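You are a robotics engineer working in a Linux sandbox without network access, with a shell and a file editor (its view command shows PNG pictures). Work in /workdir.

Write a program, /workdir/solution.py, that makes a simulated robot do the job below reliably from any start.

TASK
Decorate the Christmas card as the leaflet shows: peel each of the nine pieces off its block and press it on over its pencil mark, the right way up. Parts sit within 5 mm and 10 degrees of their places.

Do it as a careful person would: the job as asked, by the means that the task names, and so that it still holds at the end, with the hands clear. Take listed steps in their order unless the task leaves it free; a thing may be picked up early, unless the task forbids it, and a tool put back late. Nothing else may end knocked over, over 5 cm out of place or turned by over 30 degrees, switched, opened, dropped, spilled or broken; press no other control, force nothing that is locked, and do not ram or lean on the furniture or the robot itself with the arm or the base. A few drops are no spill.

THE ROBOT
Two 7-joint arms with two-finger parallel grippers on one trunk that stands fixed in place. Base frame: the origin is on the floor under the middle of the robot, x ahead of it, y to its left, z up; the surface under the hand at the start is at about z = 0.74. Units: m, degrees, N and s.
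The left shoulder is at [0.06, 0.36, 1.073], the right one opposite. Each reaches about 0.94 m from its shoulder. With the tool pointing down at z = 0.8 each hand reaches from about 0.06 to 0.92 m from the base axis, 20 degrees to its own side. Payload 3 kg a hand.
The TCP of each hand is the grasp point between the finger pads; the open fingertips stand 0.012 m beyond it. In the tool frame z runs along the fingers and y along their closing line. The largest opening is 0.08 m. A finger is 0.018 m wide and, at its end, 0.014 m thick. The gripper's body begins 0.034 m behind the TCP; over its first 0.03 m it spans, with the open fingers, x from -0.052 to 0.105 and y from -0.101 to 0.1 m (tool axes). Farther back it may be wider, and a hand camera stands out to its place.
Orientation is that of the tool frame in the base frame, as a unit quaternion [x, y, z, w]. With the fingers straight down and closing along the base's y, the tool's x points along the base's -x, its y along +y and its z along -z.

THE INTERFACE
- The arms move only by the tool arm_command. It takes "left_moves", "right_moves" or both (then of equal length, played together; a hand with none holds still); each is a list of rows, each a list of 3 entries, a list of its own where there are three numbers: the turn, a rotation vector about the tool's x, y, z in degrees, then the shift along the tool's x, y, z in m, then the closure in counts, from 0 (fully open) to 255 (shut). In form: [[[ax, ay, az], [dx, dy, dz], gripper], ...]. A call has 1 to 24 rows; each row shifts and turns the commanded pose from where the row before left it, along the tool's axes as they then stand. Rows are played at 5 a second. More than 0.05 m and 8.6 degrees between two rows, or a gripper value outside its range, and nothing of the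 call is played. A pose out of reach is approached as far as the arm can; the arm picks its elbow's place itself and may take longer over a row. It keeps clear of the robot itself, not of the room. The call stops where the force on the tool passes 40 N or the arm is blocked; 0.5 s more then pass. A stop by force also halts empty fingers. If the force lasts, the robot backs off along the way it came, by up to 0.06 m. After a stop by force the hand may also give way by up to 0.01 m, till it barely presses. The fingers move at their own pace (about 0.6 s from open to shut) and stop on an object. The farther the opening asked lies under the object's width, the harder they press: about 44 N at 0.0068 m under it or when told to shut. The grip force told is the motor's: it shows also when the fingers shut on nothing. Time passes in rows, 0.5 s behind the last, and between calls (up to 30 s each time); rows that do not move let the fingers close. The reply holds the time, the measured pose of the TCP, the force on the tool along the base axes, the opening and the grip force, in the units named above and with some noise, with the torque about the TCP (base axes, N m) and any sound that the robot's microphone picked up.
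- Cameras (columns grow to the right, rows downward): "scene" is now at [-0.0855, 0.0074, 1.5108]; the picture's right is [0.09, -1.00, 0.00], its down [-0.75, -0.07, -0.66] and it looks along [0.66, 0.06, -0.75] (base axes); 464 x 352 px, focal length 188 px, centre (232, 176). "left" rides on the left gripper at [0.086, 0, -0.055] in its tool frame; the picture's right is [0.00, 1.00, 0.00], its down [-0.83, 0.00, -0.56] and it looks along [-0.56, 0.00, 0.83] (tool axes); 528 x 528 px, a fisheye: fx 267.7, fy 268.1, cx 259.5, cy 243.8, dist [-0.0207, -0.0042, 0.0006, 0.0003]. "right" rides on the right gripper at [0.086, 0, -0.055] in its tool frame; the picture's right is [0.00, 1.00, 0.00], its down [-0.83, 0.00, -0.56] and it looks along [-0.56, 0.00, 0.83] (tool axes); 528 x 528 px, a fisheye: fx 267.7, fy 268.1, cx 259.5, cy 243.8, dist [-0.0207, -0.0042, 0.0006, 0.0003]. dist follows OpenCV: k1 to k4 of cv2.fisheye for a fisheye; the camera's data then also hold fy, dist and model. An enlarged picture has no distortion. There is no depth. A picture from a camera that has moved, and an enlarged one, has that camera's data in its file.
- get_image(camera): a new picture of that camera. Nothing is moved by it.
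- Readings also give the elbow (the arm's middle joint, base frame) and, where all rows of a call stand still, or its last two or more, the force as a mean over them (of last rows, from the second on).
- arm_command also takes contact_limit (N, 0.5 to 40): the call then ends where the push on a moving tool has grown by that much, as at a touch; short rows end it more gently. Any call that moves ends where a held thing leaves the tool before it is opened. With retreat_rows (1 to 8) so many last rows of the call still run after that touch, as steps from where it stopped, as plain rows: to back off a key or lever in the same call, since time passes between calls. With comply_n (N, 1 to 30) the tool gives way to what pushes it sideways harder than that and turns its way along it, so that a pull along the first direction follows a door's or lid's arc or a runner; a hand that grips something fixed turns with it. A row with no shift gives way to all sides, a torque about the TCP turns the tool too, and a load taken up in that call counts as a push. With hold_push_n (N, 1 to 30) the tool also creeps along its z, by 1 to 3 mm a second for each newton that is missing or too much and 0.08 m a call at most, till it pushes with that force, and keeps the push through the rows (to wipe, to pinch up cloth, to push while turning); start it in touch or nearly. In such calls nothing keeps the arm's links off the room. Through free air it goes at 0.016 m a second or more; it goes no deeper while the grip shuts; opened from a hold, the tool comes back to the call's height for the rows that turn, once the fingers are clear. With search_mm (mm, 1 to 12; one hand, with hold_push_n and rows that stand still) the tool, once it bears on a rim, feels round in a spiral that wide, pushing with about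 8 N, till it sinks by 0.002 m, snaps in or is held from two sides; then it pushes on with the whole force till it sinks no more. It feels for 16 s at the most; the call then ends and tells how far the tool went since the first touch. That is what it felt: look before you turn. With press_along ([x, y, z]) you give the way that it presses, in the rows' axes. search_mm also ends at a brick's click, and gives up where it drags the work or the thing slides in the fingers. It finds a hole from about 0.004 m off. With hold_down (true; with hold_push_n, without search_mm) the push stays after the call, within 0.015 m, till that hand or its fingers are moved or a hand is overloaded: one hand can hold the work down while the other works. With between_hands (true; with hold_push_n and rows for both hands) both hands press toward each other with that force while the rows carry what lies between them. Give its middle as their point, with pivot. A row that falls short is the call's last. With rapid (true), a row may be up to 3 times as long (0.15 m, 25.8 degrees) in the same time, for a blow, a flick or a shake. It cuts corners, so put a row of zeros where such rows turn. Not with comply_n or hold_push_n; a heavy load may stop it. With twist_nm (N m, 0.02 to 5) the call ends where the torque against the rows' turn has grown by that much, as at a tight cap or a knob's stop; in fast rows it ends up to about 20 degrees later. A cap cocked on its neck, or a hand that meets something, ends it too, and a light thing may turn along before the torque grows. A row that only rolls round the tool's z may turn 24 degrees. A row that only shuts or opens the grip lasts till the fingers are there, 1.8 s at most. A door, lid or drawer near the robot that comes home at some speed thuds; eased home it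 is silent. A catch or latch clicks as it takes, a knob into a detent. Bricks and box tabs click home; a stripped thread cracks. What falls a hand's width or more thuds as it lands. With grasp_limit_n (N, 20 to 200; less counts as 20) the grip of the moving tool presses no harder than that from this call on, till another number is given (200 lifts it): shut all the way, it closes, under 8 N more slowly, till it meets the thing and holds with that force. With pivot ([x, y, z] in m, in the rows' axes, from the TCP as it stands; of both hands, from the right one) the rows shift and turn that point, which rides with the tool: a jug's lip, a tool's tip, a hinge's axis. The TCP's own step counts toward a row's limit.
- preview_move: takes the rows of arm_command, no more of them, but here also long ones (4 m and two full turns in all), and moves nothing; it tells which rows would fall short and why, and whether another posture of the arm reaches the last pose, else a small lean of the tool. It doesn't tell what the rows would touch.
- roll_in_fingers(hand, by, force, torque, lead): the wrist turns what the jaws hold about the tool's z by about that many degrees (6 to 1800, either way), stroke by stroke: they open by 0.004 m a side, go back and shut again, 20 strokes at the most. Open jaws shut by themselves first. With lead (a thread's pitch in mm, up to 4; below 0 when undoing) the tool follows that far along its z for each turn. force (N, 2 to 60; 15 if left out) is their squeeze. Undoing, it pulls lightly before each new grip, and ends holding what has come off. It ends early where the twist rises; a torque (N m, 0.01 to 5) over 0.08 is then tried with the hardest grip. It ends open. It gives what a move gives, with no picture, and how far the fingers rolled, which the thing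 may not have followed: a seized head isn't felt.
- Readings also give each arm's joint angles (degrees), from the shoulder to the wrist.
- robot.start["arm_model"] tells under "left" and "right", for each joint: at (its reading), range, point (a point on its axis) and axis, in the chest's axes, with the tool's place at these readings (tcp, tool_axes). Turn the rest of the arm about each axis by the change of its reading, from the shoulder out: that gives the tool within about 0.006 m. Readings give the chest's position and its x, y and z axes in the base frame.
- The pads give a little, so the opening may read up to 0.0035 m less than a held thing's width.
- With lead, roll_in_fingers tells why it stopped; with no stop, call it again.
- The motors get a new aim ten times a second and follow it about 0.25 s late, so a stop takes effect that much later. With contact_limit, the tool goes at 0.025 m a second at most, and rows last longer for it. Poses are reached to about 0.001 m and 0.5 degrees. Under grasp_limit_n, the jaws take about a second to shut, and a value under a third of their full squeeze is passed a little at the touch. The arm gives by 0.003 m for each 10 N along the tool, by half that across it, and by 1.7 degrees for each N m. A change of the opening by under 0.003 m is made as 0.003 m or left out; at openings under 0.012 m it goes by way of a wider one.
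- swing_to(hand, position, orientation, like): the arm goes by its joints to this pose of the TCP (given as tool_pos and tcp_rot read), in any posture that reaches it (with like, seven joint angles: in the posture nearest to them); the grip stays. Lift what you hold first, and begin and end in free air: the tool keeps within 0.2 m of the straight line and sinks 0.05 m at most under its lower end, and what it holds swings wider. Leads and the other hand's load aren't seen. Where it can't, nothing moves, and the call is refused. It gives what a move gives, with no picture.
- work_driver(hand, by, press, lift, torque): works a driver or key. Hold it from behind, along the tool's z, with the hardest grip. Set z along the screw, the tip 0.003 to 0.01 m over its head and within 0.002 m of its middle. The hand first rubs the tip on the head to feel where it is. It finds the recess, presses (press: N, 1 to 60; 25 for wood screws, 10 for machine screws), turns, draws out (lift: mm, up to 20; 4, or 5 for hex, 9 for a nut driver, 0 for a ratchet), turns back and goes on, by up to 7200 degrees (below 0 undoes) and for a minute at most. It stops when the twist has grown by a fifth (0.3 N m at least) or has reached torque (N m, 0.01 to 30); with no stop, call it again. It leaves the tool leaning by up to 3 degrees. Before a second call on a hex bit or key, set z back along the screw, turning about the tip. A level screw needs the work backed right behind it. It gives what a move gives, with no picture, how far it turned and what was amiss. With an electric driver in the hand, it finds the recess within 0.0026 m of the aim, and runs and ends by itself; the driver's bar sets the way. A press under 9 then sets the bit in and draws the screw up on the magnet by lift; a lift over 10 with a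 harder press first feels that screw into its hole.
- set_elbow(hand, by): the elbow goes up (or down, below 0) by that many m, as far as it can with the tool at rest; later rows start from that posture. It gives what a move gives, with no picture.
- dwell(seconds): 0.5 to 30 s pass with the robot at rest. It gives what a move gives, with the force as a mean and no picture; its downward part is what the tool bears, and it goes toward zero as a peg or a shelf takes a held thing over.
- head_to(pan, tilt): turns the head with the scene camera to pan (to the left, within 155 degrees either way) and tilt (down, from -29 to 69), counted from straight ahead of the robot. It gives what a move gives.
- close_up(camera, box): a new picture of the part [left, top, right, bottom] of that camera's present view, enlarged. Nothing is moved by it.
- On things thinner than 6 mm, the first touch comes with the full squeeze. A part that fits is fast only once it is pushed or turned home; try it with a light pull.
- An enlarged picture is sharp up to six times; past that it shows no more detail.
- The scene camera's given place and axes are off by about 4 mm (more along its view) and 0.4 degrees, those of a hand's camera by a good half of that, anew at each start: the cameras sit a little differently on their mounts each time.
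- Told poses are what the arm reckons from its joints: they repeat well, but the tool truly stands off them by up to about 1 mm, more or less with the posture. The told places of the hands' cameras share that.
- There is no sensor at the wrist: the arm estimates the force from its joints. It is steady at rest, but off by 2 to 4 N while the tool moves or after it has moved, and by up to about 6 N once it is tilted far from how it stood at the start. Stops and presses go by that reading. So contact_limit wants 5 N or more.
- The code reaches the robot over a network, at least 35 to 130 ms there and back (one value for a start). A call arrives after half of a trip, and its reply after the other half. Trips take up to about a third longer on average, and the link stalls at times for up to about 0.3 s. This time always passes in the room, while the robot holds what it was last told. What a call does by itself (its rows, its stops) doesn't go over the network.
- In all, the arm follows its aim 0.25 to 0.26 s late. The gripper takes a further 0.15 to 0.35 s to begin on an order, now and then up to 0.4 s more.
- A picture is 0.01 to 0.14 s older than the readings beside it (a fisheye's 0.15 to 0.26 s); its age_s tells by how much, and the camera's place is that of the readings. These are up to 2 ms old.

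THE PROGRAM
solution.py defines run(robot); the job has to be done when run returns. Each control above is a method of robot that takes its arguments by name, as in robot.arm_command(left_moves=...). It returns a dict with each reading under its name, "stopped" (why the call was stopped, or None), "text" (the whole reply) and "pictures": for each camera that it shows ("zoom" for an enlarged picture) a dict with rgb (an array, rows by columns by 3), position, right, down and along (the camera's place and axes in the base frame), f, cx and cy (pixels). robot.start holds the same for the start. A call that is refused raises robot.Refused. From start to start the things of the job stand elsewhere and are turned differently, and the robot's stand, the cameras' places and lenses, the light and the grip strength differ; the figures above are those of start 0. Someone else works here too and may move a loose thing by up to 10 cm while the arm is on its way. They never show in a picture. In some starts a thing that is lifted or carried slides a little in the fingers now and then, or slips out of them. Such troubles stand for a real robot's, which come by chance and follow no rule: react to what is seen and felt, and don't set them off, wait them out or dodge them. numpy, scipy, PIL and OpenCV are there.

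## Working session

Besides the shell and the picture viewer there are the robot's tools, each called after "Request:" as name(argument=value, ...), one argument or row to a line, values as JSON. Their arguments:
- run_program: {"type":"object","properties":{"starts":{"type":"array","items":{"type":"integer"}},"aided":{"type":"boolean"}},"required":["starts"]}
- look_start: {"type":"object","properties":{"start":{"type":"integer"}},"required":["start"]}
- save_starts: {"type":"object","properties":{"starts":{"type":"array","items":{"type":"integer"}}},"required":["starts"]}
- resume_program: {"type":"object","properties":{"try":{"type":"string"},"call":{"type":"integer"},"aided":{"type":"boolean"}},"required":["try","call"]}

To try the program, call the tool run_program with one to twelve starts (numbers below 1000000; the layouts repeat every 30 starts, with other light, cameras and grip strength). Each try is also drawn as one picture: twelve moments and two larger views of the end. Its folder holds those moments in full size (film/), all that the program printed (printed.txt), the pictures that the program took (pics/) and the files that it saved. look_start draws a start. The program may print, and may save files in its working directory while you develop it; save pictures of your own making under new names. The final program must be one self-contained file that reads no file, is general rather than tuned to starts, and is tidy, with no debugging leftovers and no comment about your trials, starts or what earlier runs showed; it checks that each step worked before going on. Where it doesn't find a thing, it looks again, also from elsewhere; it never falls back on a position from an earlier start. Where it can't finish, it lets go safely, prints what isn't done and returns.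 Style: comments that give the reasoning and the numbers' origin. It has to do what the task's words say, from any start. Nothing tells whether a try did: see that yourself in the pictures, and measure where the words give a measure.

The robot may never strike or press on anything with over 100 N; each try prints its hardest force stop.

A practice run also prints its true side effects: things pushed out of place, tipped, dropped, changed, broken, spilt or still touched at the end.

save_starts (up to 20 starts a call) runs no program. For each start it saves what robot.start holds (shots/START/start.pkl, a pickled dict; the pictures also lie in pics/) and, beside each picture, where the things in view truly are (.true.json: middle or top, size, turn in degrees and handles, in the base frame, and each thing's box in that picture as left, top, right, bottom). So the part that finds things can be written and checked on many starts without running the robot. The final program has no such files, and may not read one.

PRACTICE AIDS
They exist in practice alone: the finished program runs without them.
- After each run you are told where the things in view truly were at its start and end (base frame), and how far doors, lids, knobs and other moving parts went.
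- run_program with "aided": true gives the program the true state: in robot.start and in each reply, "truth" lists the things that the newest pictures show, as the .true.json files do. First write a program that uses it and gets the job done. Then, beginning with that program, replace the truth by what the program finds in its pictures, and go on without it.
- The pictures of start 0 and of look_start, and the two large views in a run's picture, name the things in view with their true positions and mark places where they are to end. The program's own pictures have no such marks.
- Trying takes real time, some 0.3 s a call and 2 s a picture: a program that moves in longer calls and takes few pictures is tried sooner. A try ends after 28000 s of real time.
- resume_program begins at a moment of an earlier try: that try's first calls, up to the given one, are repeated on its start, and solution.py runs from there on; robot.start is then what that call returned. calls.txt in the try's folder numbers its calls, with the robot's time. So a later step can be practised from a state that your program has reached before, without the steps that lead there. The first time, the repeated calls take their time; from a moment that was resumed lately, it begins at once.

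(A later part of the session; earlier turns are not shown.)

View /workdir/runs/047_start1021/film.png

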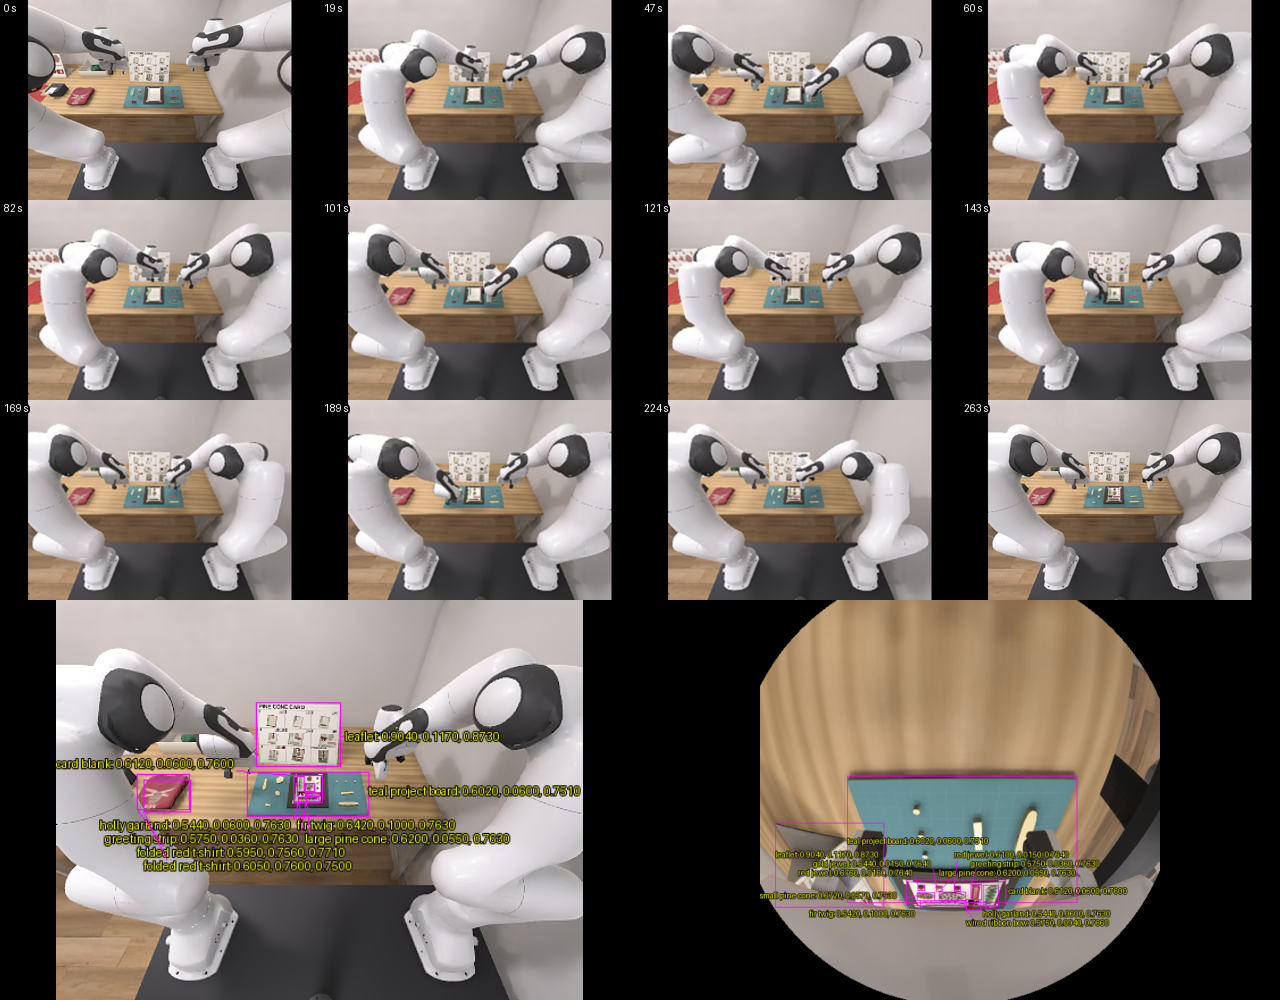

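```bash
cd /workdir && cat sh.sh; for s in 1022 1021 1024 1026 1029; do echo $s; awk '{printf "%s", substr($4,1,1)=="g"?"("$1")":"."} END{print ""}' runs/047_start$s/calls.txt; ls runs/047_start$s/pics | grep png | tr '\n' ' ' | sed 's/.png//g; s/_left/L/g; s/_right/R/g'; echo; done
```

```text
show () 
{ 
    awk -v n="$2" -v k="${3:-1}" '$0 ~ "==  "n {c++} c==k {print} c==k && /RESULT/ {exit}' runs/$1/log.txt | sed -e "s/{'grasp_limit_n': \(.*\)}/G\1/; s/{'contact_limit': .}//; s/STOP stopped in row.*hand): the \(.\{12\}\).*elb/STOP \1/; s/ elb .*//; s/err ([^)]*)//" | cut -c1-170
}
lastdrop () { awk '/!! DROP/ {buf=""} {buf=buf"\n"$0} END {print buf}' runs/$1/log.txt | grep -v "60 90\|160 90\|follow" | sed -e "s/{'grasp_limit_n': \(.*\)}/G\1/; s/{'contact_limit': .}//; s/STOP stopped in row.*hand): the \(.\{12\}\).*elb/STOP \1/; s/ elb .*//; s/err ([^)]*)//" | cut -c1-170 | head -${2:-14}; }
1022
.(2)......(9).(11).(13)......(20).(22).(24).(26).(28).(30).(32).(34).(36).(38).(40).(42).(44).(46).....(52)..(55)...(59).(61)....(66)..(69)...(73).(75)....(80)..(83)...(87).(89)....(94)..(97)...(101).(103)....(108)..(111)...(115).(117)....(122)..(125)...(129).(131)....(136)..(139)...(143).(145)....(150)..(153)...(157).(159)....(164)..(167)...(171).(173).
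000L 000R 000_scene 002R 011R 013R 016L 024L 027L 029L 031R 034R 036R 038R 040R 043R 045L 048L 050L 052L 054L 062L 066L 071L 073R 079R 083R 088R 090L 096L 100L 104L 107L 113L 116L 121L 123R 129R 132R 137R 139L 145L 148L 153L 155R 161R 164R 168R 171R 176R 180R 184R 186R 192R 195R 199R 201R 
1021
.(2)......(9).(11).(13)......(20).(22).(24).(26).(28).(30).(32).(34).(36).(38).(40).(42).(44).(46)......(53).(55)....(60)..(63)...(67).(69)....(74)..(77)...(81).(83)....(88)..(91)...(95).(97)....(102)..(105)....(110)..(113)...(117).(119)....(124)..(127)...(131).(133)....(138)..(141)...(145).(147)....(152)..(155)...(159).(161)....(166)..(169)...(173).(175)....(180)..(183)...(187).(189).
000L 000R 000_scene 002R 011R 013R 016L 024L 027L 029L 031R 034R 036R 038R 040R 043R 045L 048L 050L 052L 054L 063L 066L 072L 075L 080L 083R 089R 092R 097R 100L 106L 109L 114L 116L 122L 126L 131L 135L 139L 142R 147R 151R 155R 157L 163L 166L 171L 173R 179R 182R 186R 189R 194R 198R 202R 204R 210R 213R 217R 219R 
1024
.(2)......(9).(11).(13)......(20).(22).(24).(26).(28).(30).(32).(34).(36).(38).(40).(42).(44).(46).....(52)..(55)...(59).(61)....(66)..(69)...(73).(75)....(80)..(83)...(87).(89)....(94)..(97)...(101).(103).....(109).(111)....(116)..(119)...(123).(125)....(130)..(133)...(137).(139)....(144)..(147)...(151).(153)....(158)..(161)...(165).(167)....(172)..(175)...(179).(181).
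000L 000R 000_scene 002R 011R 013R 016L 024L 027L 029L 031R 034R 036R 038R 040R 043R 045L 048L 050L 052L 054L 062L 066L 071L 073R 080R 083R 088R 091L 097L 100L 105L 107L 113L 117L 121L 124R 131R 133R 139R 142R 147R 149L 154L 158L 162L 164R 170R 173R 178R 180R 186R 189R 193R 195R 201R 204R 209R 211R 
1026
.(2)......(9).(11).(13)......(20).(22).(24).(26).(28).(30).(32).(34).(36).(38).(40).(42).(44).(46).....(52)..(55)...(59).(61)....(66)..(69)...(73).(75).(77)....(82)..(85)...(89).(91)....(96)..(99)...(103).(105)....(110)..(113)...(117).(119).(121)....(126)..(129)...(133).(135)....(140)..(143)...(147).(149)....(154)..(157)...(161).(163).(165)....(170)..(173)...(177).(179).
000L 000R 000_scene 002R 011R 013R 016L 024L 027L 029L 031R 034R 036R 038R 040R 043R 045L 048L 050L 052L 054L 062L 066L 071L 073R 080R 083R 088R 091L 093L 099L 103L 108L 110L 116L 120L 124L 127R 132R 136R 140R 142L 145L 150L 154L 158L 160R 166R 169R 174R 176R 182R 185R 189R 191R 194R 199R 203R 207R 209R 
1029
.(2)......(9).(11).(13)......(20).(22).(24).(26).(28).(30).(32).(34).(36).(38).(40).(42).(44).(46).....(52)..(55)...(59).(61)....(66)..(69)...(73).(75)....(80)..(83)...(87).(89)....(94)..(97)...(101).(103)....(108)..(111)...(115).(117).....(123).(125).......(133).(135)....(140)..(143)...(147).(149)....(154)..(157)...(161).(163)....(168)..(171)...(175).(177)....(182)..(185)...(189).(191).
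000L 000R 000_scene 002R 011R 013R 016L 024L 027L 029L 031R 034R 036R 038R 040R 043R 045L 048L 050L 052L 054L 062L 066L 071L 073R 080R 083R 088R 091L 097L 100L 105L 107L 113L 117L 121L 124R 129R 133R 137R 139L 146L 149L 158L 160L 166L 169L 173L 176R 181R 185R 189R 191R 197R 200R 204R 206R 212R 215R 220R 222R 
```

```bash
cd /workdir && python - <<'E'
import cv2,numpy as np,glob
rows=[(1021,['054','063','066','072','080']),(1021,['114','116','126','131','135']),(1024,['124','131','133','139','142']),(1029,['139','146','149','158','160']),(1026,['091','093','142','145','194'])]
out=[]
for s,ns in rows:
    r=[]
    for n in ns:
        f=glob.glob(f'runs/047_start{s}/pics/{n}_*.png')[0]
        im=cv2.imread(f)[120:470,90:440]; im=cv2.resize(im,(320,320),interpolation=cv2.INTER_AREA)
        cv2.putText(im,f'{s} {n}',(4,18),0,0.6,(0,255,255),2); r.append(im)
    out.append(np.hstack(r))
cv2.imwrite('v/extra047.png',np.vstack(out))
E
```

```text
(no output)
```

View /workdir/v/extra047.png

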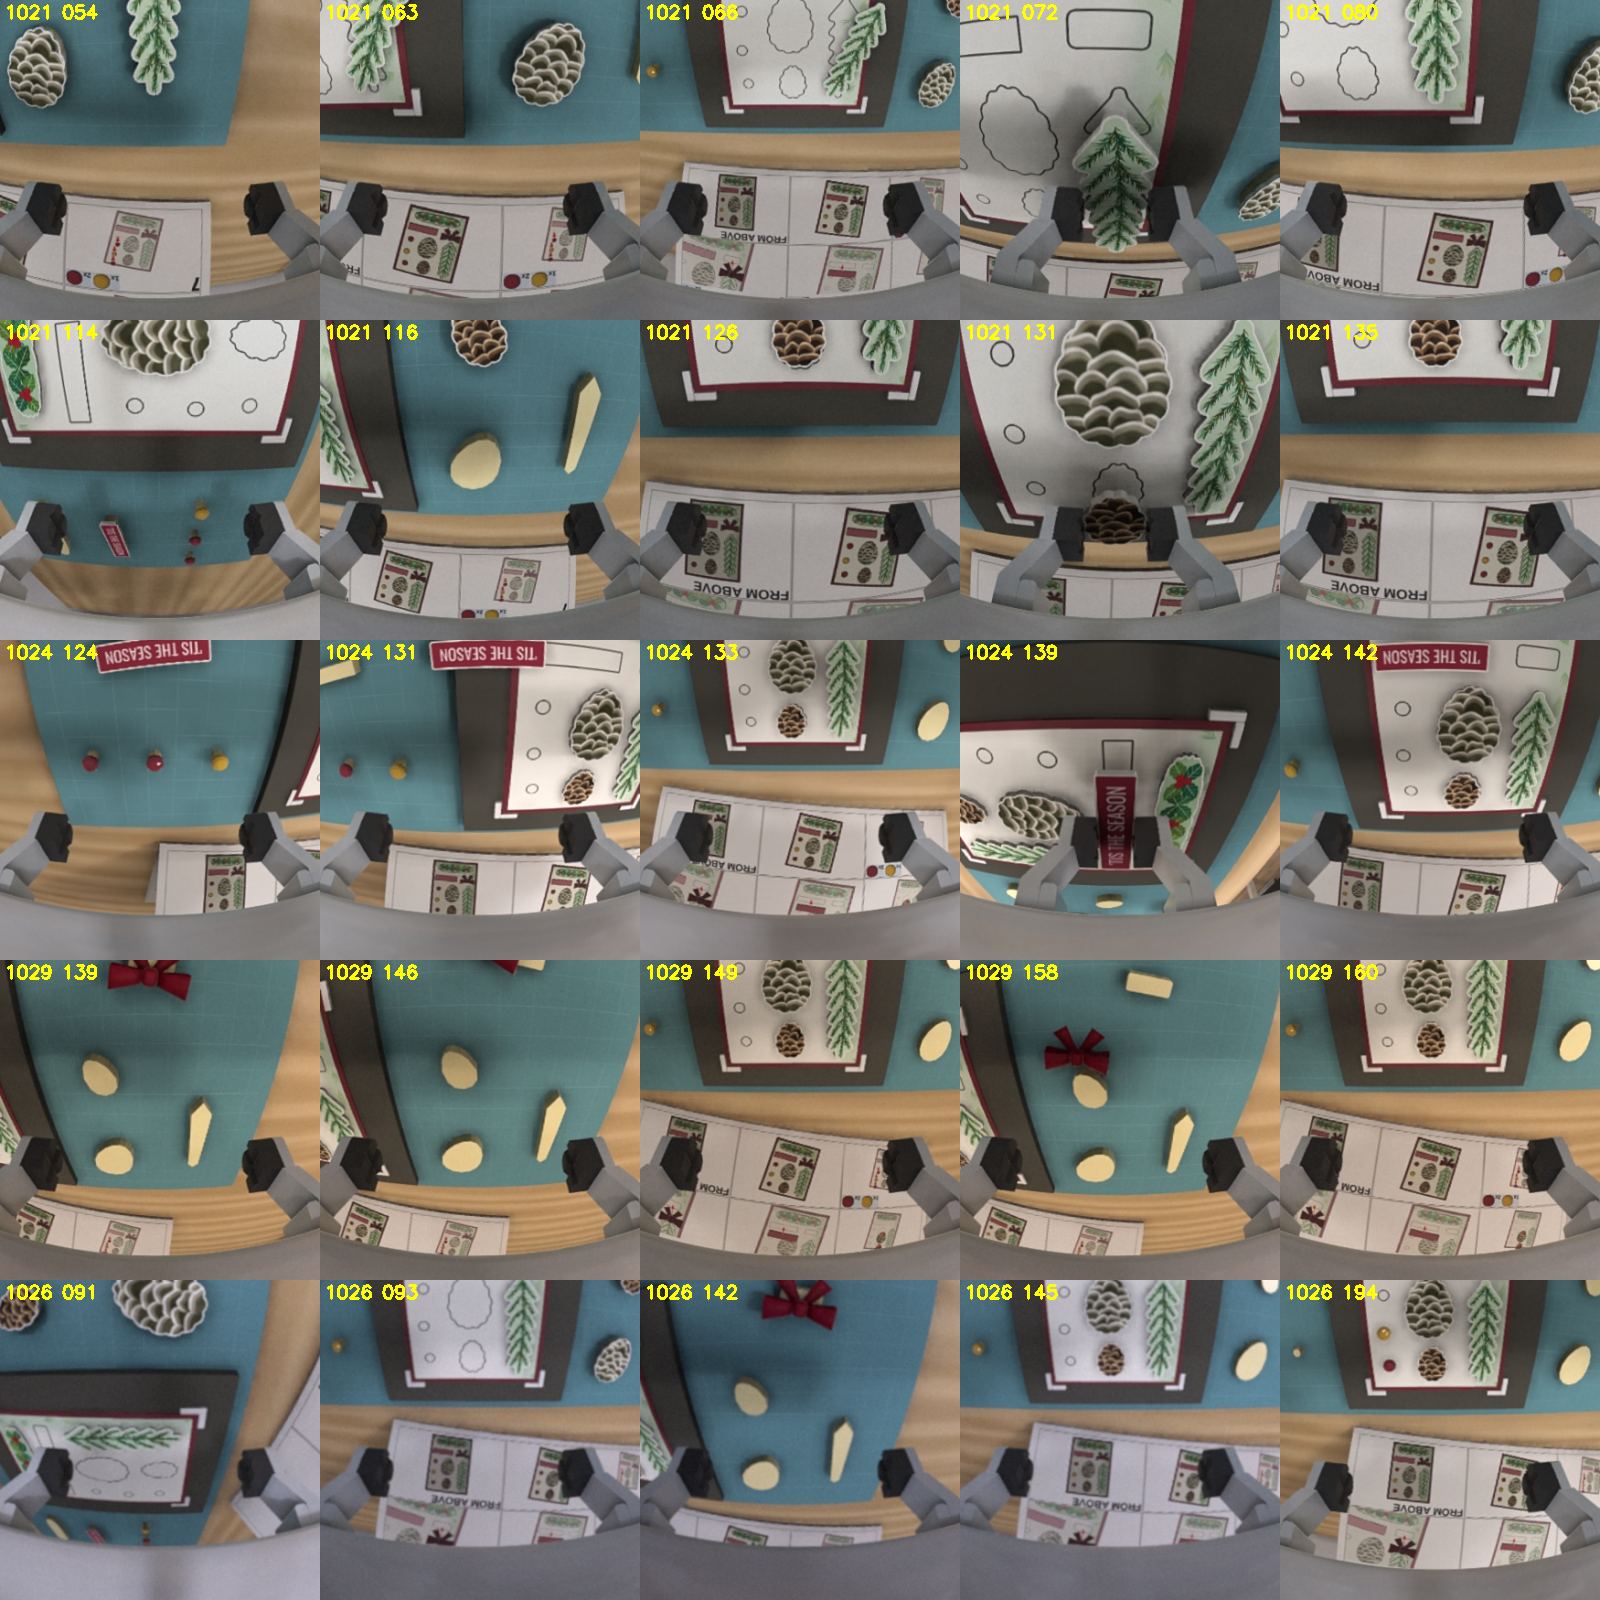

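Request:
run_program(
  starts=[1033,1034,1035,1036,1037,1038,1039,1040,1041,1042,1043,1044],
)

```text
start 1033: the program ran to its end; ended at 240 s after 174 calls; force stops 0; side effects: none; picture: runs/048_start1033/film.png
truly, at the start (base frame, m): fir twig middle [0.54, 0.275, 0.761], turned -90.0 degrees; holly garland middle [0.415, -0.125, 0.761], turned -90.0 degrees; large pine cone middle [0.57, 0.205, 0.761], turned -110.0 degrees; small pine cone middle [0.48, 0.205, 0.761], turned -65.0 degrees; greeting strip middle [0.48, -0.125, 0.761], turned -84.0 degrees; wired ribbon bow middle [0.41, 0.24, 0.764], turned -100.0 degrees; red jewel middle [0.555, -0.125, 0.762], turned -90.0 degrees; gold jewel middle [0.555, -0.08, 0.762], turned -90.0 degrees; red jewel middle [0.555, -0.17, 0.762], turned -90.0 degrees; leaflet middle [0.789, 0.082, 0.873], turned -93.0 degrees; card blank middle [0.51, 0.06, 0.76], turned -90.0 degrees; teal project board middle [0.5, 0.06, 0.751], turned -90.0 degrees
truly, at the end (base frame, m): fir twig middle [0.541, 0.102, 0.763], turned -88.0 degrees; holly garland middle [0.442, 0.061, 0.763], turned -90.0 degrees; large pine cone middle [0.519, 0.058, 0.763], turned -89.0 degrees; small pine cone middle [0.571, 0.058, 0.763], turned -90.0 degrees; greeting strip middle [0.473, 0.038, 0.763], turned -90.0 degrees; wired ribbon bow middle [0.472, 0.097, 0.766], turned -92.0 degrees; red jewel middle [0.507, 0.017, 0.764], turned -90.0 degrees; gold jewel middle [0.54, 0.016, 0.764], turned -90.0 degrees; red jewel middle [0.572, 0.017, 0.764], turned -90.0 degrees; card blank middle [0.51, 0.061, 0.76], turned -90.0 degrees; teal project board middle [0.5, 0.061, 0.751], turned -90.0 degrees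; leaflet middle [0.789, 0.082, 0.873], turned -93.0 degrees; folded red t-shirt middle [0.495, 0.756, 0.771], turned -89.0 degrees; folded red t-shirt middle [0.505, 0.76, 0.75], turned -91.0 degrees
All nine pieces are on their marks.

start 1034: the program ran to its end; ended at 267 s after 181 calls; force stops 0; side effects: none; picture: runs/048_start1034/film.png
truly, at the start (base frame, m): fir twig middle [0.54, 0.125, 0.761], turned -90.0 degrees; holly garland middle [0.415, -0.275, 0.761], turned -90.0 degrees; large pine cone middle [0.57, 0.055, 0.761], turned -110.0 degrees; small pine cone middle [0.48, 0.055, 0.761], turned -65.0 degrees; greeting strip middle [0.48, -0.275, 0.761], turned -84.0 degrees; wired ribbon bow middle [0.41, 0.09, 0.764], turned -100.0 degrees; red jewel middle [0.555, -0.275, 0.762], turned -90.0 degrees; gold jewel middle [0.555, -0.23, 0.762], turned -90.0 degrees; red jewel middle [0.555, -0.32, 0.762], turned -90.0 degrees; card blank middle [0.51, -0.09, 0.76], turned -90.0 degrees; teal project board middle [0.5, -0.09, 0.751], turned -90.0 degrees; leaflet middle [0.788, -0.089, 0.873], turned -98.0 degrees
truly, at the end (base frame, m): fir twig middle [0.54, -0.048, 0.763], turned -88.0 degrees; holly garland middle [0.44, -0.087, 0.763], turned -89.0 degrees; large pine cone middle [0.518, -0.093, 0.763], turned -90.0 degrees; small pine cone middle [0.571, -0.092, 0.763], turned -92.0 degrees; greeting strip middle [0.473, -0.113, 0.763], turned -90.0 degrees; wired ribbon bow middle [0.472, -0.053, 0.766], turned -90.0 degrees; red jewel middle [0.505, -0.134, 0.764], turned -90.0 degrees; gold jewel middle [0.54, -0.135, 0.764], turned -90.0 degrees; red jewel middle [0.572, -0.132, 0.764], turned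 -89.0 degrees; card blank middle [0.51, -0.089, 0.76], turned -90.0 degrees; teal project board middle [0.5, -0.089, 0.751], turned -90.0 degrees; leaflet middle [0.788, -0.089, 0.873], turned -98.0 degrees; folded red t-shirt middle [0.495, 0.606, 0.771], turned -89.0 degrees; folded red t-shirt middle [0.505, 0.61, 0.75], turned -91.0 degrees
All nine pieces are on their marks.

start 1035: the program ran to its end; ended at 256 s after 182 calls; force stops 0; side effects: none; picture: runs/048_start1035/film.png
truly, at the start (base frame, m): fir twig middle [0.49, 0.275, 0.761], turned -90.0 degrees; holly garland middle [0.365, -0.125, 0.761], turned -90.0 degrees; large pine cone middle [0.52, 0.205, 0.761], turned -110.0 degrees; small pine cone middle [0.43, 0.205, 0.761], turned -65.0 degrees; greeting strip middle [0.43, -0.125, 0.761], turned -84.0 degrees; wired ribbon bow middle [0.36, 0.24, 0.764], turned -100.0 degrees; red jewel middle [0.505, -0.125, 0.762], turned -90.0 degrees; gold jewel middle [0.505, -0.08, 0.762], turned -90.0 degrees; red jewel middle [0.505, -0.17, 0.762], turned -90.0 degrees; leaflet middle [0.743, 0.117, 0.873], turned -98.0 degrees; card blank middle [0.46, 0.06, 0.76], turned -90.0 degrees; teal project board middle [0.45, 0.06, 0.751], turned -90.0 degrees
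truly, at the end (base frame, m): fir twig middle [0.489, 0.102, 0.763], turned -88.0 degrees; holly garland middle [0.392, 0.059, 0.763], turned -90.0 degrees; large pine cone middle [0.469, 0.055, 0.763], turned -90.0 degrees; small pine cone middle [0.521, 0.057, 0.763], turned -89.0 degrees; greeting strip middle [0.423, 0.037, 0.763], turned -89.0 degrees; wired ribbon bow middle [0.422, 0.096, 0.766], turned -90.0 degrees; red jewel middle [0.457, 0.016, 0.764], turned -91.0 degrees; gold jewel middle [0.492, 0.015, 0.764], turned -90.0 degrees; red jewel middle [0.524, 0.017, 0.764], turned -90.0 degrees; card blank middle [0.46, 0.061, 0.76], turned -90.0 degrees; leaflet middle [0.743, 0.117, 0.873], turned -98.0 degrees; teal project board middle [0.45, 0.06, 0.751], turned -90.0 degrees; folded red t-shirt middle [0.445, 0.755, 0.771], turned -89.0 degrees; folded red t-shirt middle [0.455, 0.76, 0.75], turned -91.0 degrees
All nine pieces are on their marks.

start 1036: the program ran to its end; ended at 251 s after 174 calls; force stops 0; side effects: none; picture: runs/048_start1036/film.png
truly, at the start (base frame, m): fir twig middle [0.64, 0.275, 0.761], turned -90.0 degrees; holly garland middle [0.515, -0.125, 0.761], turned -90.0 degrees; large pine cone middle [0.67, 0.205, 0.761], turned -110.0 degrees; small pine cone middle [0.58, 0.205, 0.761], turned -65.0 degrees; greeting strip middle [0.58, -0.125, 0.761], turned -84.0 degrees; wired ribbon bow middle [0.51, 0.24, 0.764], turned -100.0 degrees; red jewel middle [0.655, -0.125, 0.762], turned -90.0 degrees; gold jewel middle [0.655, -0.08, 0.762], turned -90.0 degrees; red jewel middle [0.655, -0.17, 0.762], turned -90.0 degrees; card blank middle [0.61, 0.06, 0.76], turned -90.0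 degrees; teal project board middle [0.6, 0.06, 0.751], turned -90.0 degrees
truly, at the end (base frame, m): fir twig middle [0.639, 0.102, 0.763], turned -88.0 degrees; holly garland middle [0.542, 0.061, 0.763], turned -90.0 degrees; large pine cone middle [0.618, 0.056, 0.763], turned -89.0 degrees; small pine cone middle [0.672, 0.058, 0.763], turned -90.0 degrees; greeting strip middle [0.573, 0.038, 0.763], turned -90.0 degrees; wired ribbon bow middle [0.571, 0.097, 0.766], turned -90.0 degrees; red jewel middle [0.606, 0.018, 0.764], turned -90.0 degrees; gold jewel middle [0.64, 0.015, 0.764], turned -91.0 degrees; red jewel middle [0.674, 0.018, 0.764], turned -90.0 degrees; card blank middle [0.61, 0.061, 0.76], turned -90.0 degrees; teal project board middle [0.6, 0.061, 0.751], turned -90.0 degrees; leaflet middle [0.877, 0.096, 0.873], turned -86.0 degrees; folded red t-shirt middle [0.595, 0.756, 0.771], turned -89.0 degrees; folded red t-shirt middle [0.605, 0.76, 0.75], turned -91.0 degrees
All nine pieces are on their marks.

start 1037: the program ran to its end; ended at 238 s after 175 calls; force stops 0; side effects: none; picture: runs/048_start1037/film.png
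truly, at the start (base frame, m): fir twig middle [0.49, 0.225, 0.761], turned -90.0 degrees; holly garland middle [0.365, -0.175, 0.761], turned -90.0 degrees; large pine cone middle [0.52, 0.155, 0.761], turned -110.0 degrees; small pine cone middle [0.43, 0.155, 0.761], turned -65.0 degrees; greeting strip middle [0.43, -0.175, 0.761], turned -84.0 degrees; wired ribbon bow middle [0.36, 0.19, 0.764], turned -100.0 degrees; red jewel middle [0.505, -0.175, 0.762], turned -90.0 degrees; gold jewel middle [0.505, -0.13, 0.762], turned -90.0 degrees; red jewel middle [0.505, -0.22, 0.762], turned -90.0 degrees; card blank middle [0.46, 0.01, 0.76], turned -90.0 degrees; teal project board middle [0.45, 0.01, 0.751], turned -90.0 degrees; leaflet middle [0.755, 0.062, 0.873], turned -85.0 degrees
truly, at the end (base frame, m): fir twig middle [0.491, 0.051, 0.763], turned -88.0 degrees; holly garland middle [0.393, 0.009, 0.763], turned -90.0 degrees; large pine cone middle [0.469, 0.005, 0.763], turned -88.0 degrees; small pine cone middle [0.522, 0.006, 0.763], turned -89.0 degrees; greeting strip middle [0.424, -0.013, 0.763], turned -90.0 degrees; wired ribbon bow middle [0.423, 0.046, 0.766], turned -90.0 degrees; red jewel middle [0.457, -0.033, 0.764], turned -93.0 degrees; gold jewel middle [0.492, -0.036, 0.764], turned -90.0 degrees; red jewel middle [0.524, -0.032, 0.764], turned -89.0 degrees; card blank middle [0.461, 0.01, 0.76], turned -90.0 degrees; teal project board middle [0.451, 0.01, 0.751], turned -90.0 degrees; leaflet middle [0.755, 0.062, 0.873], turned -85.0 degrees; folded red t-shirt middle [0.445, 0.705, 0.771], turned -89.0 degrees; folded red t-shirt middle [0.455, 0.71, 0.75], turned -91.0 degrees
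All nine pieces are on their marks.

start 1038: the program ran to its end; ended at 238 s after 174 calls; force stops 0; side effects: none; picture: runs/048_start1038/film.png
truly, at the start (base frame, m): fir twig middle [0.64, 0.275, 0.761], turned -90.0 degrees; holly garland middle [0.515, -0.125, 0.761], turned -90.0 degrees; large pine cone middle [0.67, 0.205, 0.761], turned -110.0 degrees; small pine cone middle [0.58, 0.205, 0.761], turned -65.0 degrees; greeting strip middle [0.58, -0.125, 0.761], turned -84.0 degrees; wired ribbon bow middle [0.51, 0.24, 0.764], turned -100.0 degrees; red jewel middle [0.655, -0.125, 0.762], turned -90.0 degrees; gold jewel middle [0.655, -0.08, 0.762], turned -90.0 degrees; red jewel middle [0.655, -0.17, 0.762], turned -90.0 degrees; card blank middle [0.61, 0.06, 0.76], turned -90.0 degrees; teal project board middle [0.6, 0.06, 0.751], turned -90.0 degrees
truly, at the end (base frame, m): fir twig middle [0.64, 0.103, 0.763], turned -89.0 degrees; holly garland middle [0.542, 0.062, 0.763], turned -90.0 degrees; large pine cone middle [0.615, 0.059, 0.763], turned -90.0 degrees; small pine cone middle [0.67, 0.058, 0.763], turned -90.0 degrees; greeting strip middle [0.572, 0.038, 0.763], turned -90.0 degrees; wired ribbon bow middle [0.569, 0.098, 0.766], turned -91.0 degrees; red jewel middle [0.669, 0.02, 0.764], turned -90.0 degrees; gold jewel middle [0.638, 0.015, 0.764], turned -91.0 degrees; red jewel middle [0.603, 0.018, 0.764], turned -91.0 degrees; card blank middle [0.608, 0.062, 0.76], turned -90.0 degrees; teal project board middle [0.598, 0.061, 0.751], turned -90.0 degrees; leaflet middle [0.889, 0.039, 0.873], turned -96.0 degrees; folded red t-shirt middle [0.595, 0.755, 0.771], turned -89.0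 degrees; folded red t-shirt middle [0.605, 0.759, 0.75], turned -91.0 degrees
All nine pieces are on their marks.

start 1039: the program ran to its end; ended at 238 s after 174 calls; force stops 0; side effects: none; picture: runs/048_start1039/film.png
truly, at the start (base frame, m): fir twig middle [0.59, 0.125, 0.761], turned -90.0 degrees; holly garland middle [0.465, -0.275, 0.761], turned -90.0 degrees; large pine cone middle [0.62, 0.055, 0.761], turned -110.0 degrees; small pine cone middle [0.53, 0.055, 0.761], turned -65.0 degrees; greeting strip middle [0.53, -0.275, 0.761], turned -84.0 degrees; wired ribbon bow middle [0.46, 0.09, 0.764], turned -100.0 degrees; red jewel middle [0.605, -0.275, 0.762], turned -90.0 degrees; gold jewel middle [0.605, -0.23, 0.762], turned -90.0 degrees; red jewel middle [0.605, -0.32, 0.762], turned -90.0 degrees; card blank middle [0.56, -0.09, 0.76], turned -90.0 degrees; teal project board middle [0.55, -0.09, 0.751], turned -90.0 degrees; leaflet middle [0.848, -0.065, 0.873], turned -83.0 degrees
truly, at the end (base frame, m): fir twig middle [0.59, -0.048, 0.763], turned -88.0 degrees; holly garland middle [0.491, -0.089, 0.763], turned -90.0 degrees; large pine cone middle [0.567, -0.093, 0.763], turned -89.0 degrees; small pine cone middle [0.621, -0.093, 0.763], turned -90.0 degrees; greeting strip middle [0.52, -0.113, 0.763], turned -94.0 degrees; wired ribbon bow middle [0.521, -0.053, 0.766], turned -90.0 degrees; red jewel middle [0.553, -0.132, 0.764], turned -90.0 degrees; gold jewel middle [0.587, -0.136, 0.764], turned -90.0 degrees; red jewel middle [0.62, -0.133, 0.764], turned -90.0 degrees; card blank middle [0.559, -0.089, 0.76], turned -90.0 degrees; teal project board middle [0.549, -0.09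, 0.751], turned -90.0 degrees; leaflet middle [0.848, -0.065, 0.873], turned -83.0 degrees; folded red t-shirt middle [0.545, 0.606, 0.771], turned -89.0 degrees; folded red t-shirt middle [0.555, 0.61, 0.75], turned -91.0 degrees
All nine pieces are on their marks.

start 1040: the program ran to its end; ended at 243 s after 174 calls; force stops 0; side effects: none; picture: runs/048_start1040/film.png
truly, at the start (base frame, m): fir twig middle [0.64, 0.275, 0.761], turned -90.0 degrees; holly garland middle [0.515, -0.125, 0.761], turned -90.0 degrees; large pine cone middle [0.67, 0.205, 0.761], turned -110.0 degrees; small pine cone middle [0.58, 0.205, 0.761], turned -65.0 degrees; greeting strip middle [0.58, -0.125, 0.761], turned -84.0 degrees; wired ribbon bow middle [0.51, 0.24, 0.764], turned -100.0 degrees; red jewel middle [0.655, -0.125, 0.762], turned -90.0 degrees; gold jewel middle [0.655, -0.08, 0.762], turned -90.0 degrees; red jewel middle [0.655, -0.17, 0.762], turned -90.0 degrees; card blank middle [0.61, 0.06, 0.76], turned -90.0 degrees; teal project board middle [0.6, 0.06, 0.751], turned -90.0 degrees; leaflet middle [0.901, 0.08, 0.873], turned -97.0 degrees
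truly, at the end (base frame, m): fir twig middle [0.64, 0.101, 0.763], turned -88.0 degrees; holly garland middle [0.543, 0.061, 0.763], turned -90.0 degrees; large pine cone middle [0.62, 0.057, 0.763], turned -89.0 degrees; small pine cone middle [0.672, 0.057, 0.763], turned -92.0 degrees; greeting strip middle [0.571, 0.036, 0.763], turned -91.0 degrees; wired ribbon bow middle [0.573, 0.095, 0.766], turned -92.0 degrees; red jewel middle [0.606, 0.017, 0.764], turned -90.0 degrees; gold jewel middle [0.64, 0.014, 0.764], turned -90.0 degrees; red jewel middle [0.672, 0.017, 0.764], turned -90.0 degrees; card blank middle [0.61, 0.061, 0.76], turned -90.0 degrees; teal project board middle [0.6, 0.06, 0.751], turned -90.0 degrees; leaflet middle [0.901, 0.08, 0.873], turned -97.0 degrees; folded red t-shirt middle [0.595, 0.756, 0.771], turned -89.0 degrees; folded red t-shirt middle [0.605, 0.76, 0.75], turned -91.0 degrees
All nine pieces are on their marks.

start 1041: the program ran to its end; ended at 255 s after 184 calls; force stops 0; side effects: none; picture: runs/048_start1041/film.png
truly, at the start (base frame, m): fir twig middle [0.54, 0.225, 0.761], turned -90.0 degrees; holly garland middle [0.415, -0.175, 0.761], turned -90.0 degrees; large pine cone middle [0.57, 0.155, 0.761], turned -110.0 degrees; small pine cone middle [0.48, 0.155, 0.761], turned -65.0 degrees; greeting strip middle [0.48, -0.175, 0.761], turned -84.0 degrees; wired ribbon bow middle [0.41, 0.19, 0.764], turned -100.0 degrees; red jewel middle [0.555, -0.175, 0.762], turned -90.0 degrees; gold jewel middle [0.555, -0.13, 0.762], turned -90.0 degrees; red jewel middle [0.555, -0.22, 0.762], turned -90.0 degrees; card blank middle [0.51, 0.01, 0.76], turned -90.0 degrees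; teal project board middle [0.5, 0.01, 0.751], turned -90.0 degrees; leaflet middle [0.781, 0.024, 0.873], turned -97.0 degrees
truly, at the end (base frame, m): fir twig middle [0.54, 0.051, 0.763], turned -88.0 degrees; holly garland middle [0.441, 0.01, 0.763], turned -90.0 degrees; large pine cone middle [0.517, 0.006, 0.763], turned -89.0 degrees; small pine cone middle [0.569, 0.008, 0.763], turned -91.0 degrees; greeting strip middle [0.471, -0.013, 0.763], turned -90.0 degrees; wired ribbon bow middle [0.473, 0.048, 0.766], turned -84.0 degrees; red jewel middle [0.504, -0.034, 0.764], turned -91.0 degrees; gold jewel middle [0.539, -0.036, 0.764], turned -91.0 degrees; red jewel middle [0.571, -0.033, 0.764], turned -90.0 degrees; card blank middle [0.509, 0.011, 0.76], turned -90.0 degrees; teal project board middle [0.5, 0.01, 0.751], turned -90.0 degrees; leaflet middle [0.781, 0.024, 0.873], turned -97.0 degrees; folded red t-shirt middle [0.495, 0.705, 0.771], turned -89.0 degrees; folded red t-shirt middle [0.505, 0.709, 0.75], turned -91.0 degrees
All nine pieces are on their marks.

start 1042: the program ran to its end; ended at 239 s after 174 calls; force stops 0; side effects: none; picture: runs/048_start1042/film.png
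truly, at the start (base frame, m): fir twig middle [0.49, 0.225, 0.761], turned -90.0 degrees; holly garland middle [0.365, -0.175, 0.761], turned -90.0 degrees; large pine cone middle [0.52, 0.155, 0.761], turned -110.0 degrees; small pine cone middle [0.43, 0.155, 0.761], turned -65.0 degrees; greeting strip middle [0.43, -0.175, 0.761], turned -84.0 degrees; wired ribbon bow middle [0.36, 0.19, 0.764], turned -100.0 degrees; red jewel middle [0.505, -0.175, 0.762], turned -90.0 degrees; gold jewel middle [0.505, -0.13, 0.762], turned -90.0 degrees; red jewel middle [0.505, -0.22, 0.762], turned -90.0 degrees; leaflet middle [0.739, 0.048, 0.873], turned -89.0 degrees; card blank middle [0.46, 0.01, 0.76], turned -90.0 degrees; teal project board middle [0.45, 0.01, 0.751], turned -90.0 degrees
truly, at the end (base frame, m): fir twig middle [0.49, 0.051, 0.763], turned -88.0 degrees; holly garland middle [0.392, 0.011, 0.763], turned -90.0 degrees; large pine cone middle [0.469, 0.006, 0.763], turned -90.0 degrees; small pine cone middle [0.522, 0.008, 0.763], turned -91.0 degrees; greeting strip middle [0.423, -0.013, 0.763], turned -90.0 degrees; wired ribbon bow middle [0.422, 0.047, 0.766], turned -91.0 degrees; red jewel middle [0.456, -0.034, 0.764], turned -90.0 degrees; gold jewel middle [0.49, -0.034, 0.764], turned -90.0 degrees; red jewel middle [0.521, -0.031, 0.764], turned -89.0 degrees; card blank middle [0.46, 0.011, 0.76], turned -90.0 degrees; teal project board middle [0.45, 0.01, 0.751], turned -90.0 degrees; leaflet middle [0.739, 0.048, 0.873], turned -89.0 degrees; folded red t-shirt middle [0.445, 0.705, 0.771], turned -89.0 degrees; folded red t-shirt middle [0.455, 0.71, 0.75], turned -91.0 degrees
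All nine pieces are on their marks.

start 1043: the program ran to its end; ended at 244 s after 175 calls; force stops 0; side effects: none; picture: runs/048_start1043/film.png
truly, at the start (base frame, m): fir twig middle [0.59, 0.175, 0.761], turned -90.0 degrees; holly garland middle [0.465, -0.225, 0.761], turned -90.0 degrees; large pine cone middle [0.62, 0.105, 0.761], turned -110.0 degrees; small pine cone middle [0.53, 0.105, 0.761], turned -65.0 degrees; greeting strip middle [0.53, -0.225, 0.761], turned -84.0 degrees; wired ribbon bow middle [0.46, 0.14, 0.764], turned -100.0 degrees; red jewel middle [0.605, -0.225, 0.762], turned -90.0 degrees; gold jewel middle [0.605, -0.18, 0.762], turned -90.0 degrees; red jewel middle [0.605, -0.27, 0.762], turned -90.0 degrees; leaflet middle [0.83, -0.023, 0.873], turned -97.0 degrees; card blank middle [0.56, -0.04, 0.76], turned -90.0 degrees; teal project board middle [0.55, -0.04, 0.751], turned -90.0 degrees
truly, at the end (base frame, m): fir twig middle [0.589, 0.001, 0.763], turned -88.0 degrees; holly garland middle [0.492, -0.04, 0.763], turned -91.0 degrees; large pine cone middle [0.568, -0.045, 0.763], turned -91.0 degrees; small pine cone middle [0.621, -0.044, 0.763], turned -91.0 degrees; greeting strip middle [0.523, -0.064, 0.763], turned -90.0 degrees; wired ribbon bow middle [0.523, -0.005, 0.766], turned -91.0 degrees; red jewel middle [0.557, -0.085, 0.764], turned -90.0 degrees; gold jewel middle [0.591, -0.087, 0.764], turned -90.0 degrees; red jewel middle [0.622, -0.084, 0.764], turned -91.0 degrees; card blank middle [0.56, -0.04, 0.76], turned -90.0 degrees; teal project board middle [0.55, -0.04, 0.751], turned -90.0 degrees; leaflet middle [0.83, -0.023, 0.873], turned -97.0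 degrees; folded red t-shirt middle [0.545, 0.655, 0.771], turned -89.0 degrees; folded red t-shirt middle [0.555, 0.659, 0.75], turned -91.0 degrees
All nine pieces are on their marks.

start 1044: the program ran to its end; ended at 295 s after 228 calls; force stops 0; side effects: xc jewel is still touched; picture: runs/048_start1044/film.png
truly, at the start (base frame, m): fir twig middle [0.49, 0.275, 0.761], turned -90.0 degrees; holly garland middle [0.365, -0.125, 0.761], turned -90.0 degrees; large pine cone middle [0.52, 0.205, 0.761], turned -110.0 degrees; small pine cone middle [0.43, 0.205, 0.761], turned -65.0 degrees; greeting strip middle [0.43, -0.125, 0.761], turned -84.0 degrees; wired ribbon bow middle [0.36, 0.24, 0.764], turned -100.0 degrees; red jewel middle [0.505, -0.125, 0.762], turned -90.0 degrees; gold jewel middle [0.505, -0.08, 0.762], turned -90.0 degrees; red jewel middle [0.505, -0.17, 0.762], turned -90.0 degrees; leaflet middle [0.749, 0.111, 0.873], turned -84.0 degrees; card blank middle [0.46, 0.06, 0.76], turned -90.0 degrees; teal project board middle [0.45, 0.06, 0.751], turned -90.0 degrees
truly, at the end (base frame, m): fir twig middle [0.49, 0.101, 0.763], turned -88.0 degrees; holly garland middle [0.392, 0.058, 0.763], turned -90.0 degrees; large pine cone middle [0.468, 0.055, 0.763], turned -90.0 degrees; small pine cone middle [0.521, 0.056, 0.763], turned -91.0 degrees; greeting strip middle [0.422, 0.036, 0.763], turned -91.0 degrees; wired ribbon bow middle [0.421, 0.096, 0.766], turned -90.0 degrees; red jewel middle [0.48, -0.234, 0.859], turned -27.0 degrees; gold jewel middle [0.488, 0.015, 0.764], turned -91.0 degrees; red jewel middle [0.521, 0.004, 0.764], turned -84.0 degrees; card blank middle [0.459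, 0.06, 0.76], turned -90.0 degrees; teal project board middle [0.45, 0.06, 0.751], turned -90.0 degrees; leaflet middle [0.749, 0.111, 0.873], turned -84.0 degrees; folded red t-shirt middle [0.445, 0.755, 0.771], turned -89.0 degrees; folded red t-shirt middle [0.455, 0.759, 0.75], turned -91.0 degrees
Not done: red jewel, red jewel
```

```bash
cd /workdir && for s in 1044 1034 1035 1041; do echo $s; awk '{printf "%s", substr($4,1,1)=="g"?"("$1")":"."} END{print ""}' runs/048_start$s/calls.txt; ls runs/048_start$s/pics | grep png | tr '\n' ' ' | sed 's/.png//g; s/_left/L/g; s/_right/R/g'; echo; done; sed -n 125,230p runs/048_start1044/calls.txt | tr '\n' ';'
python - <<'E'
import cv2,numpy as np,glob
fs=sorted(glob.glob('runs/048_start1044/pics/*.png'))
fs=[f for f in fs if int(f.split('/')[-1][:3])>=153]
ims=[]
for f in fs:
    im=cv2.imread(f); im=cv2.resize(im[0:440,44:484],(300,300),interpolation=cv2.INTER_AREA)
    cv2.putText(im,f.split('/')[-1][:5],(4,18),0,0.6,(0,255,255),2); ims.append(im)
while len(ims)%6: ims.append(ims[0]*0)
cv2.imwrite('v/f1044.png',np.vstack([np.hstack(ims[i:i+6]) for i in range(0,len(ims),6)]))
E
```

```text
1044
.(2)......(9).(11).(13)......(20).(22).(24).(26).(28).(30).(32).(34).(36).(38).(40).(42).(44).(46).....(52)..(55)...(59).(61)....(66)..(69)...(73).(75)....(80)..(83)...(87).(89)....(94)..(97)...(101).(103)....(108)..(111)...(115).(117)....(122)..(125)...(129).(131)....(136)..(139)...(143).(145)....(150)..(153)...(157).(159)....(164)..(167).(169).(171).(173).(175).......(183).......(191).(193).(195).(197).(199).(201).(203).(205).(207).(209).(211).(213).(215).(217).(219).(221).(223).(225).(227).
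000L 000R 000_scene 002R 011R 013R 016L 024L 027L 029L 031R 034R 036R 038R 040R 043R 045L 048L 050L 052L 054L 062L 066L 071L 073R 080R 083R 088R 091L 097L 100L 105L 107L 113L 117L 121L 124R 129R 133R 137R 140L 145L 149L 153L 155R 161R 165R 169R 171R 177R 180R 185R 187R 192R 196R 198R 200R 202R 204R 213R 222R 224R 226R 229R 231R 233R 235R 237R 239R 241R 243R 246R 248R 250R 252R 254R 256R 258R 260R 
1034
.(2)......(9).(11).(13)......(20).(22).(24).(26).(28).(30).(32).(34).(36).(38).(40).(42).(44).(46).....(52)..(55)...(59).(61).....(67).(69).(71).(73).(75)...(79).(81)....(86)..(89)...(93).(95)....(100)..(103)...(107).(109)....(114)..(117)...(121).(123)....(128)..(131)...(135).(137).....(143)..(146)...(150).(152)....(157)..(160)...(164).(166)....(171)..(174)...(178).(180).
000L 000R 000_scene 002R 011R 013R 016L 025L 027L 029L 032R 035R 037R 039R 041R 044R 046L 048L 051L 053L 055L 063L 067L 072L 074R 082R 085R 087R 090R 093R 097R 100L 106L 109L 114L 116L 122L 125L 130L 132R 138R 141R 146R 148L 154L 157L 161L 164R 170R 174R 178R 180R 186R 189R 193R 195R 201R 204R 209R 211R 
1035
.(2)......(9).(11).(13)......(20).(22).(24).(26).(28).(30).(32).(34).(36).(38).(40).(42).(44).(46)......(53).(55)....(60)..(63)...(67).(69)....(74)..(77)...(81).(83)....(88)..(91)...(95).(97)....(102)..(105)...(109).(111)....(116)..(119)...(123).(125)....(130)..(133)...(137).(139)....(144)..(147)...(151).(153)....(158)..(161)...(165).(167)....(172)..(175)...(179).(181).
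000L 000R 000_scene 002R 011R 013R 016L 024L 027L 029L 031R 034R 036R 038R 040R 043R 045L 048L 050L 052L 054L 063L 066L 072L 075L 080L 083R 089R 092R 097R 100L 106L 109L 114L 116L 122L 126L 130L 133R 138R 142R 146R 148L 154L 158L 162L 164R 170R 173R 178R 180R 186R 189R 193R 195R 201R 204R 209R 211R 
1041
.(2)......(9).(11).(13)......(20).(22).(24).(26).(28).(30).(32).(34).(36).(38).(40).(42).(44).(46).....(52)..(55)...(59).(61)....(66)..(69)...(73).(75)....(80)..(83)...(87).(89)....(94)..(97)...(101).(103)....(108)..(111)...(115).(117)......(124).(126)....(131)..(134)...(138).(140)....(145)..(148)...(152).(154)....(159)..(162)...(166).(168).....(174)..(177)...(181).(183).
000L 000R 000_scene 002R 011R 013R 016L 024L 027L 029L 031R 034R 036R 038R 040R 043R 045L 047L 050L 052L 054L 062L 066L 071L 073R 080R 083R 088R 091L 097L 100L 105L 107L 113L 117L 121L 124R 129R 133R 137R 140L 147L 150L 155L 159L 163L 166R 171R 175R 179R 181R 187R 190R 194R 196R 203R 206R 211R 213R 
125 173.1 s get_image;126 174.3 s arm_command;127 175.9 s arm_command;128 177.2 s arm_command;129 177.3 s get_image;130 180.3 s arm_command;131 180.3 s get_image;132 181.7 s arm_command;133 183.1 s arm_command;134 184.4 s arm_command;135 187.3 s arm_command;136 187.4 s get_image;137 189.8 s arm_command;138 191.6 s arm_command;139 191.7 s get_image;140 193.4 s arm_command;141 195.1 s arm_command;142 196.5 s arm_command;143 196.5 s get_image;144 197.9 s arm_command;145 198.0 s get_image;146 199.7 s arm_command;147 201.1 s arm_command;148 202.3 s arm_command;149 204.7 s arm_command;150 204.7 s get_image;151 207.2 s arm_command;152 209.1 s arm_command;153 209.1 s get_image;154 210.8 s arm_command;155 212.6 s arm_command;156 213.9 s arm_command;157 214.0 s get_image;158 215.6 s arm_command;159 215.6 s get_image;160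 216.9 s arm_command;161 218.2 s arm_command;162 219.5 s arm_command;163 222.3 s arm_command;164 222.3 s get_image;165 224.7 s arm_command;166 226.6 s arm_command;167 226.6 s get_image;168 229.7 s arm_command;169 229.7 s get_image;170 232.9 s arm_command;171 232.9 s get_image;172 234.2 s arm_command;173 234.2 s get_image;174 235.8 s arm_command;175 235.8 s get_image;176 237.6 s arm_command;177 238.7 s arm_command;178 240.0 s arm_command;179 241.3 s arm_command;180 242.0 s arm_command;181 243.3 s arm_command;182 245.2 s arm_command;183 245.2 s get_image;184 249.1 s arm_command;185 250.2 s arm_command;186 251.5 s arm_command;187 252.3 s arm_command;188 253.0 s arm_command;189 254.3 s arm_command;190 258.2 s arm_command;191 258.3 s get_image;192 261.3 s arm_command;193 261.4 s get_image;194 264.6 s arm_command;195 264.8 s get_image;196 266.0 s arm_command;197 266.1 s get_image;198 267.4 s arm_command;199 267.5 s get_image;200 269.1 s arm_command;201 269.2 s get_image;202 270.9 s arm_command;203 270.9 s get_image;204 272.4 s arm_command;205 272.4 s get_image;206 274.1 s arm_command;207 274.2 s get_image;208 275.4 s arm_command;209 275.4 s get_image;210 276.9 s arm_command;211 277.1 s get_image;212 280.1 s arm_command;213 280.2 s get_image;214 283.4 s arm_command;215 283.5 s get_image;216 284.7 s arm_command;217 284.8 s get_image;218 286.1 s arm_command;219 286.1 s get_image;220 287.8 s arm_command;221 287.8 s get_image;222 289.7 s arm_command;223 289.7 s get_image;224 291.1 s arm_command;225 291.2 s get_image;226 292.7 s arm_command;227 292.8 s get_image;228 294.8 s arm_command;
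```

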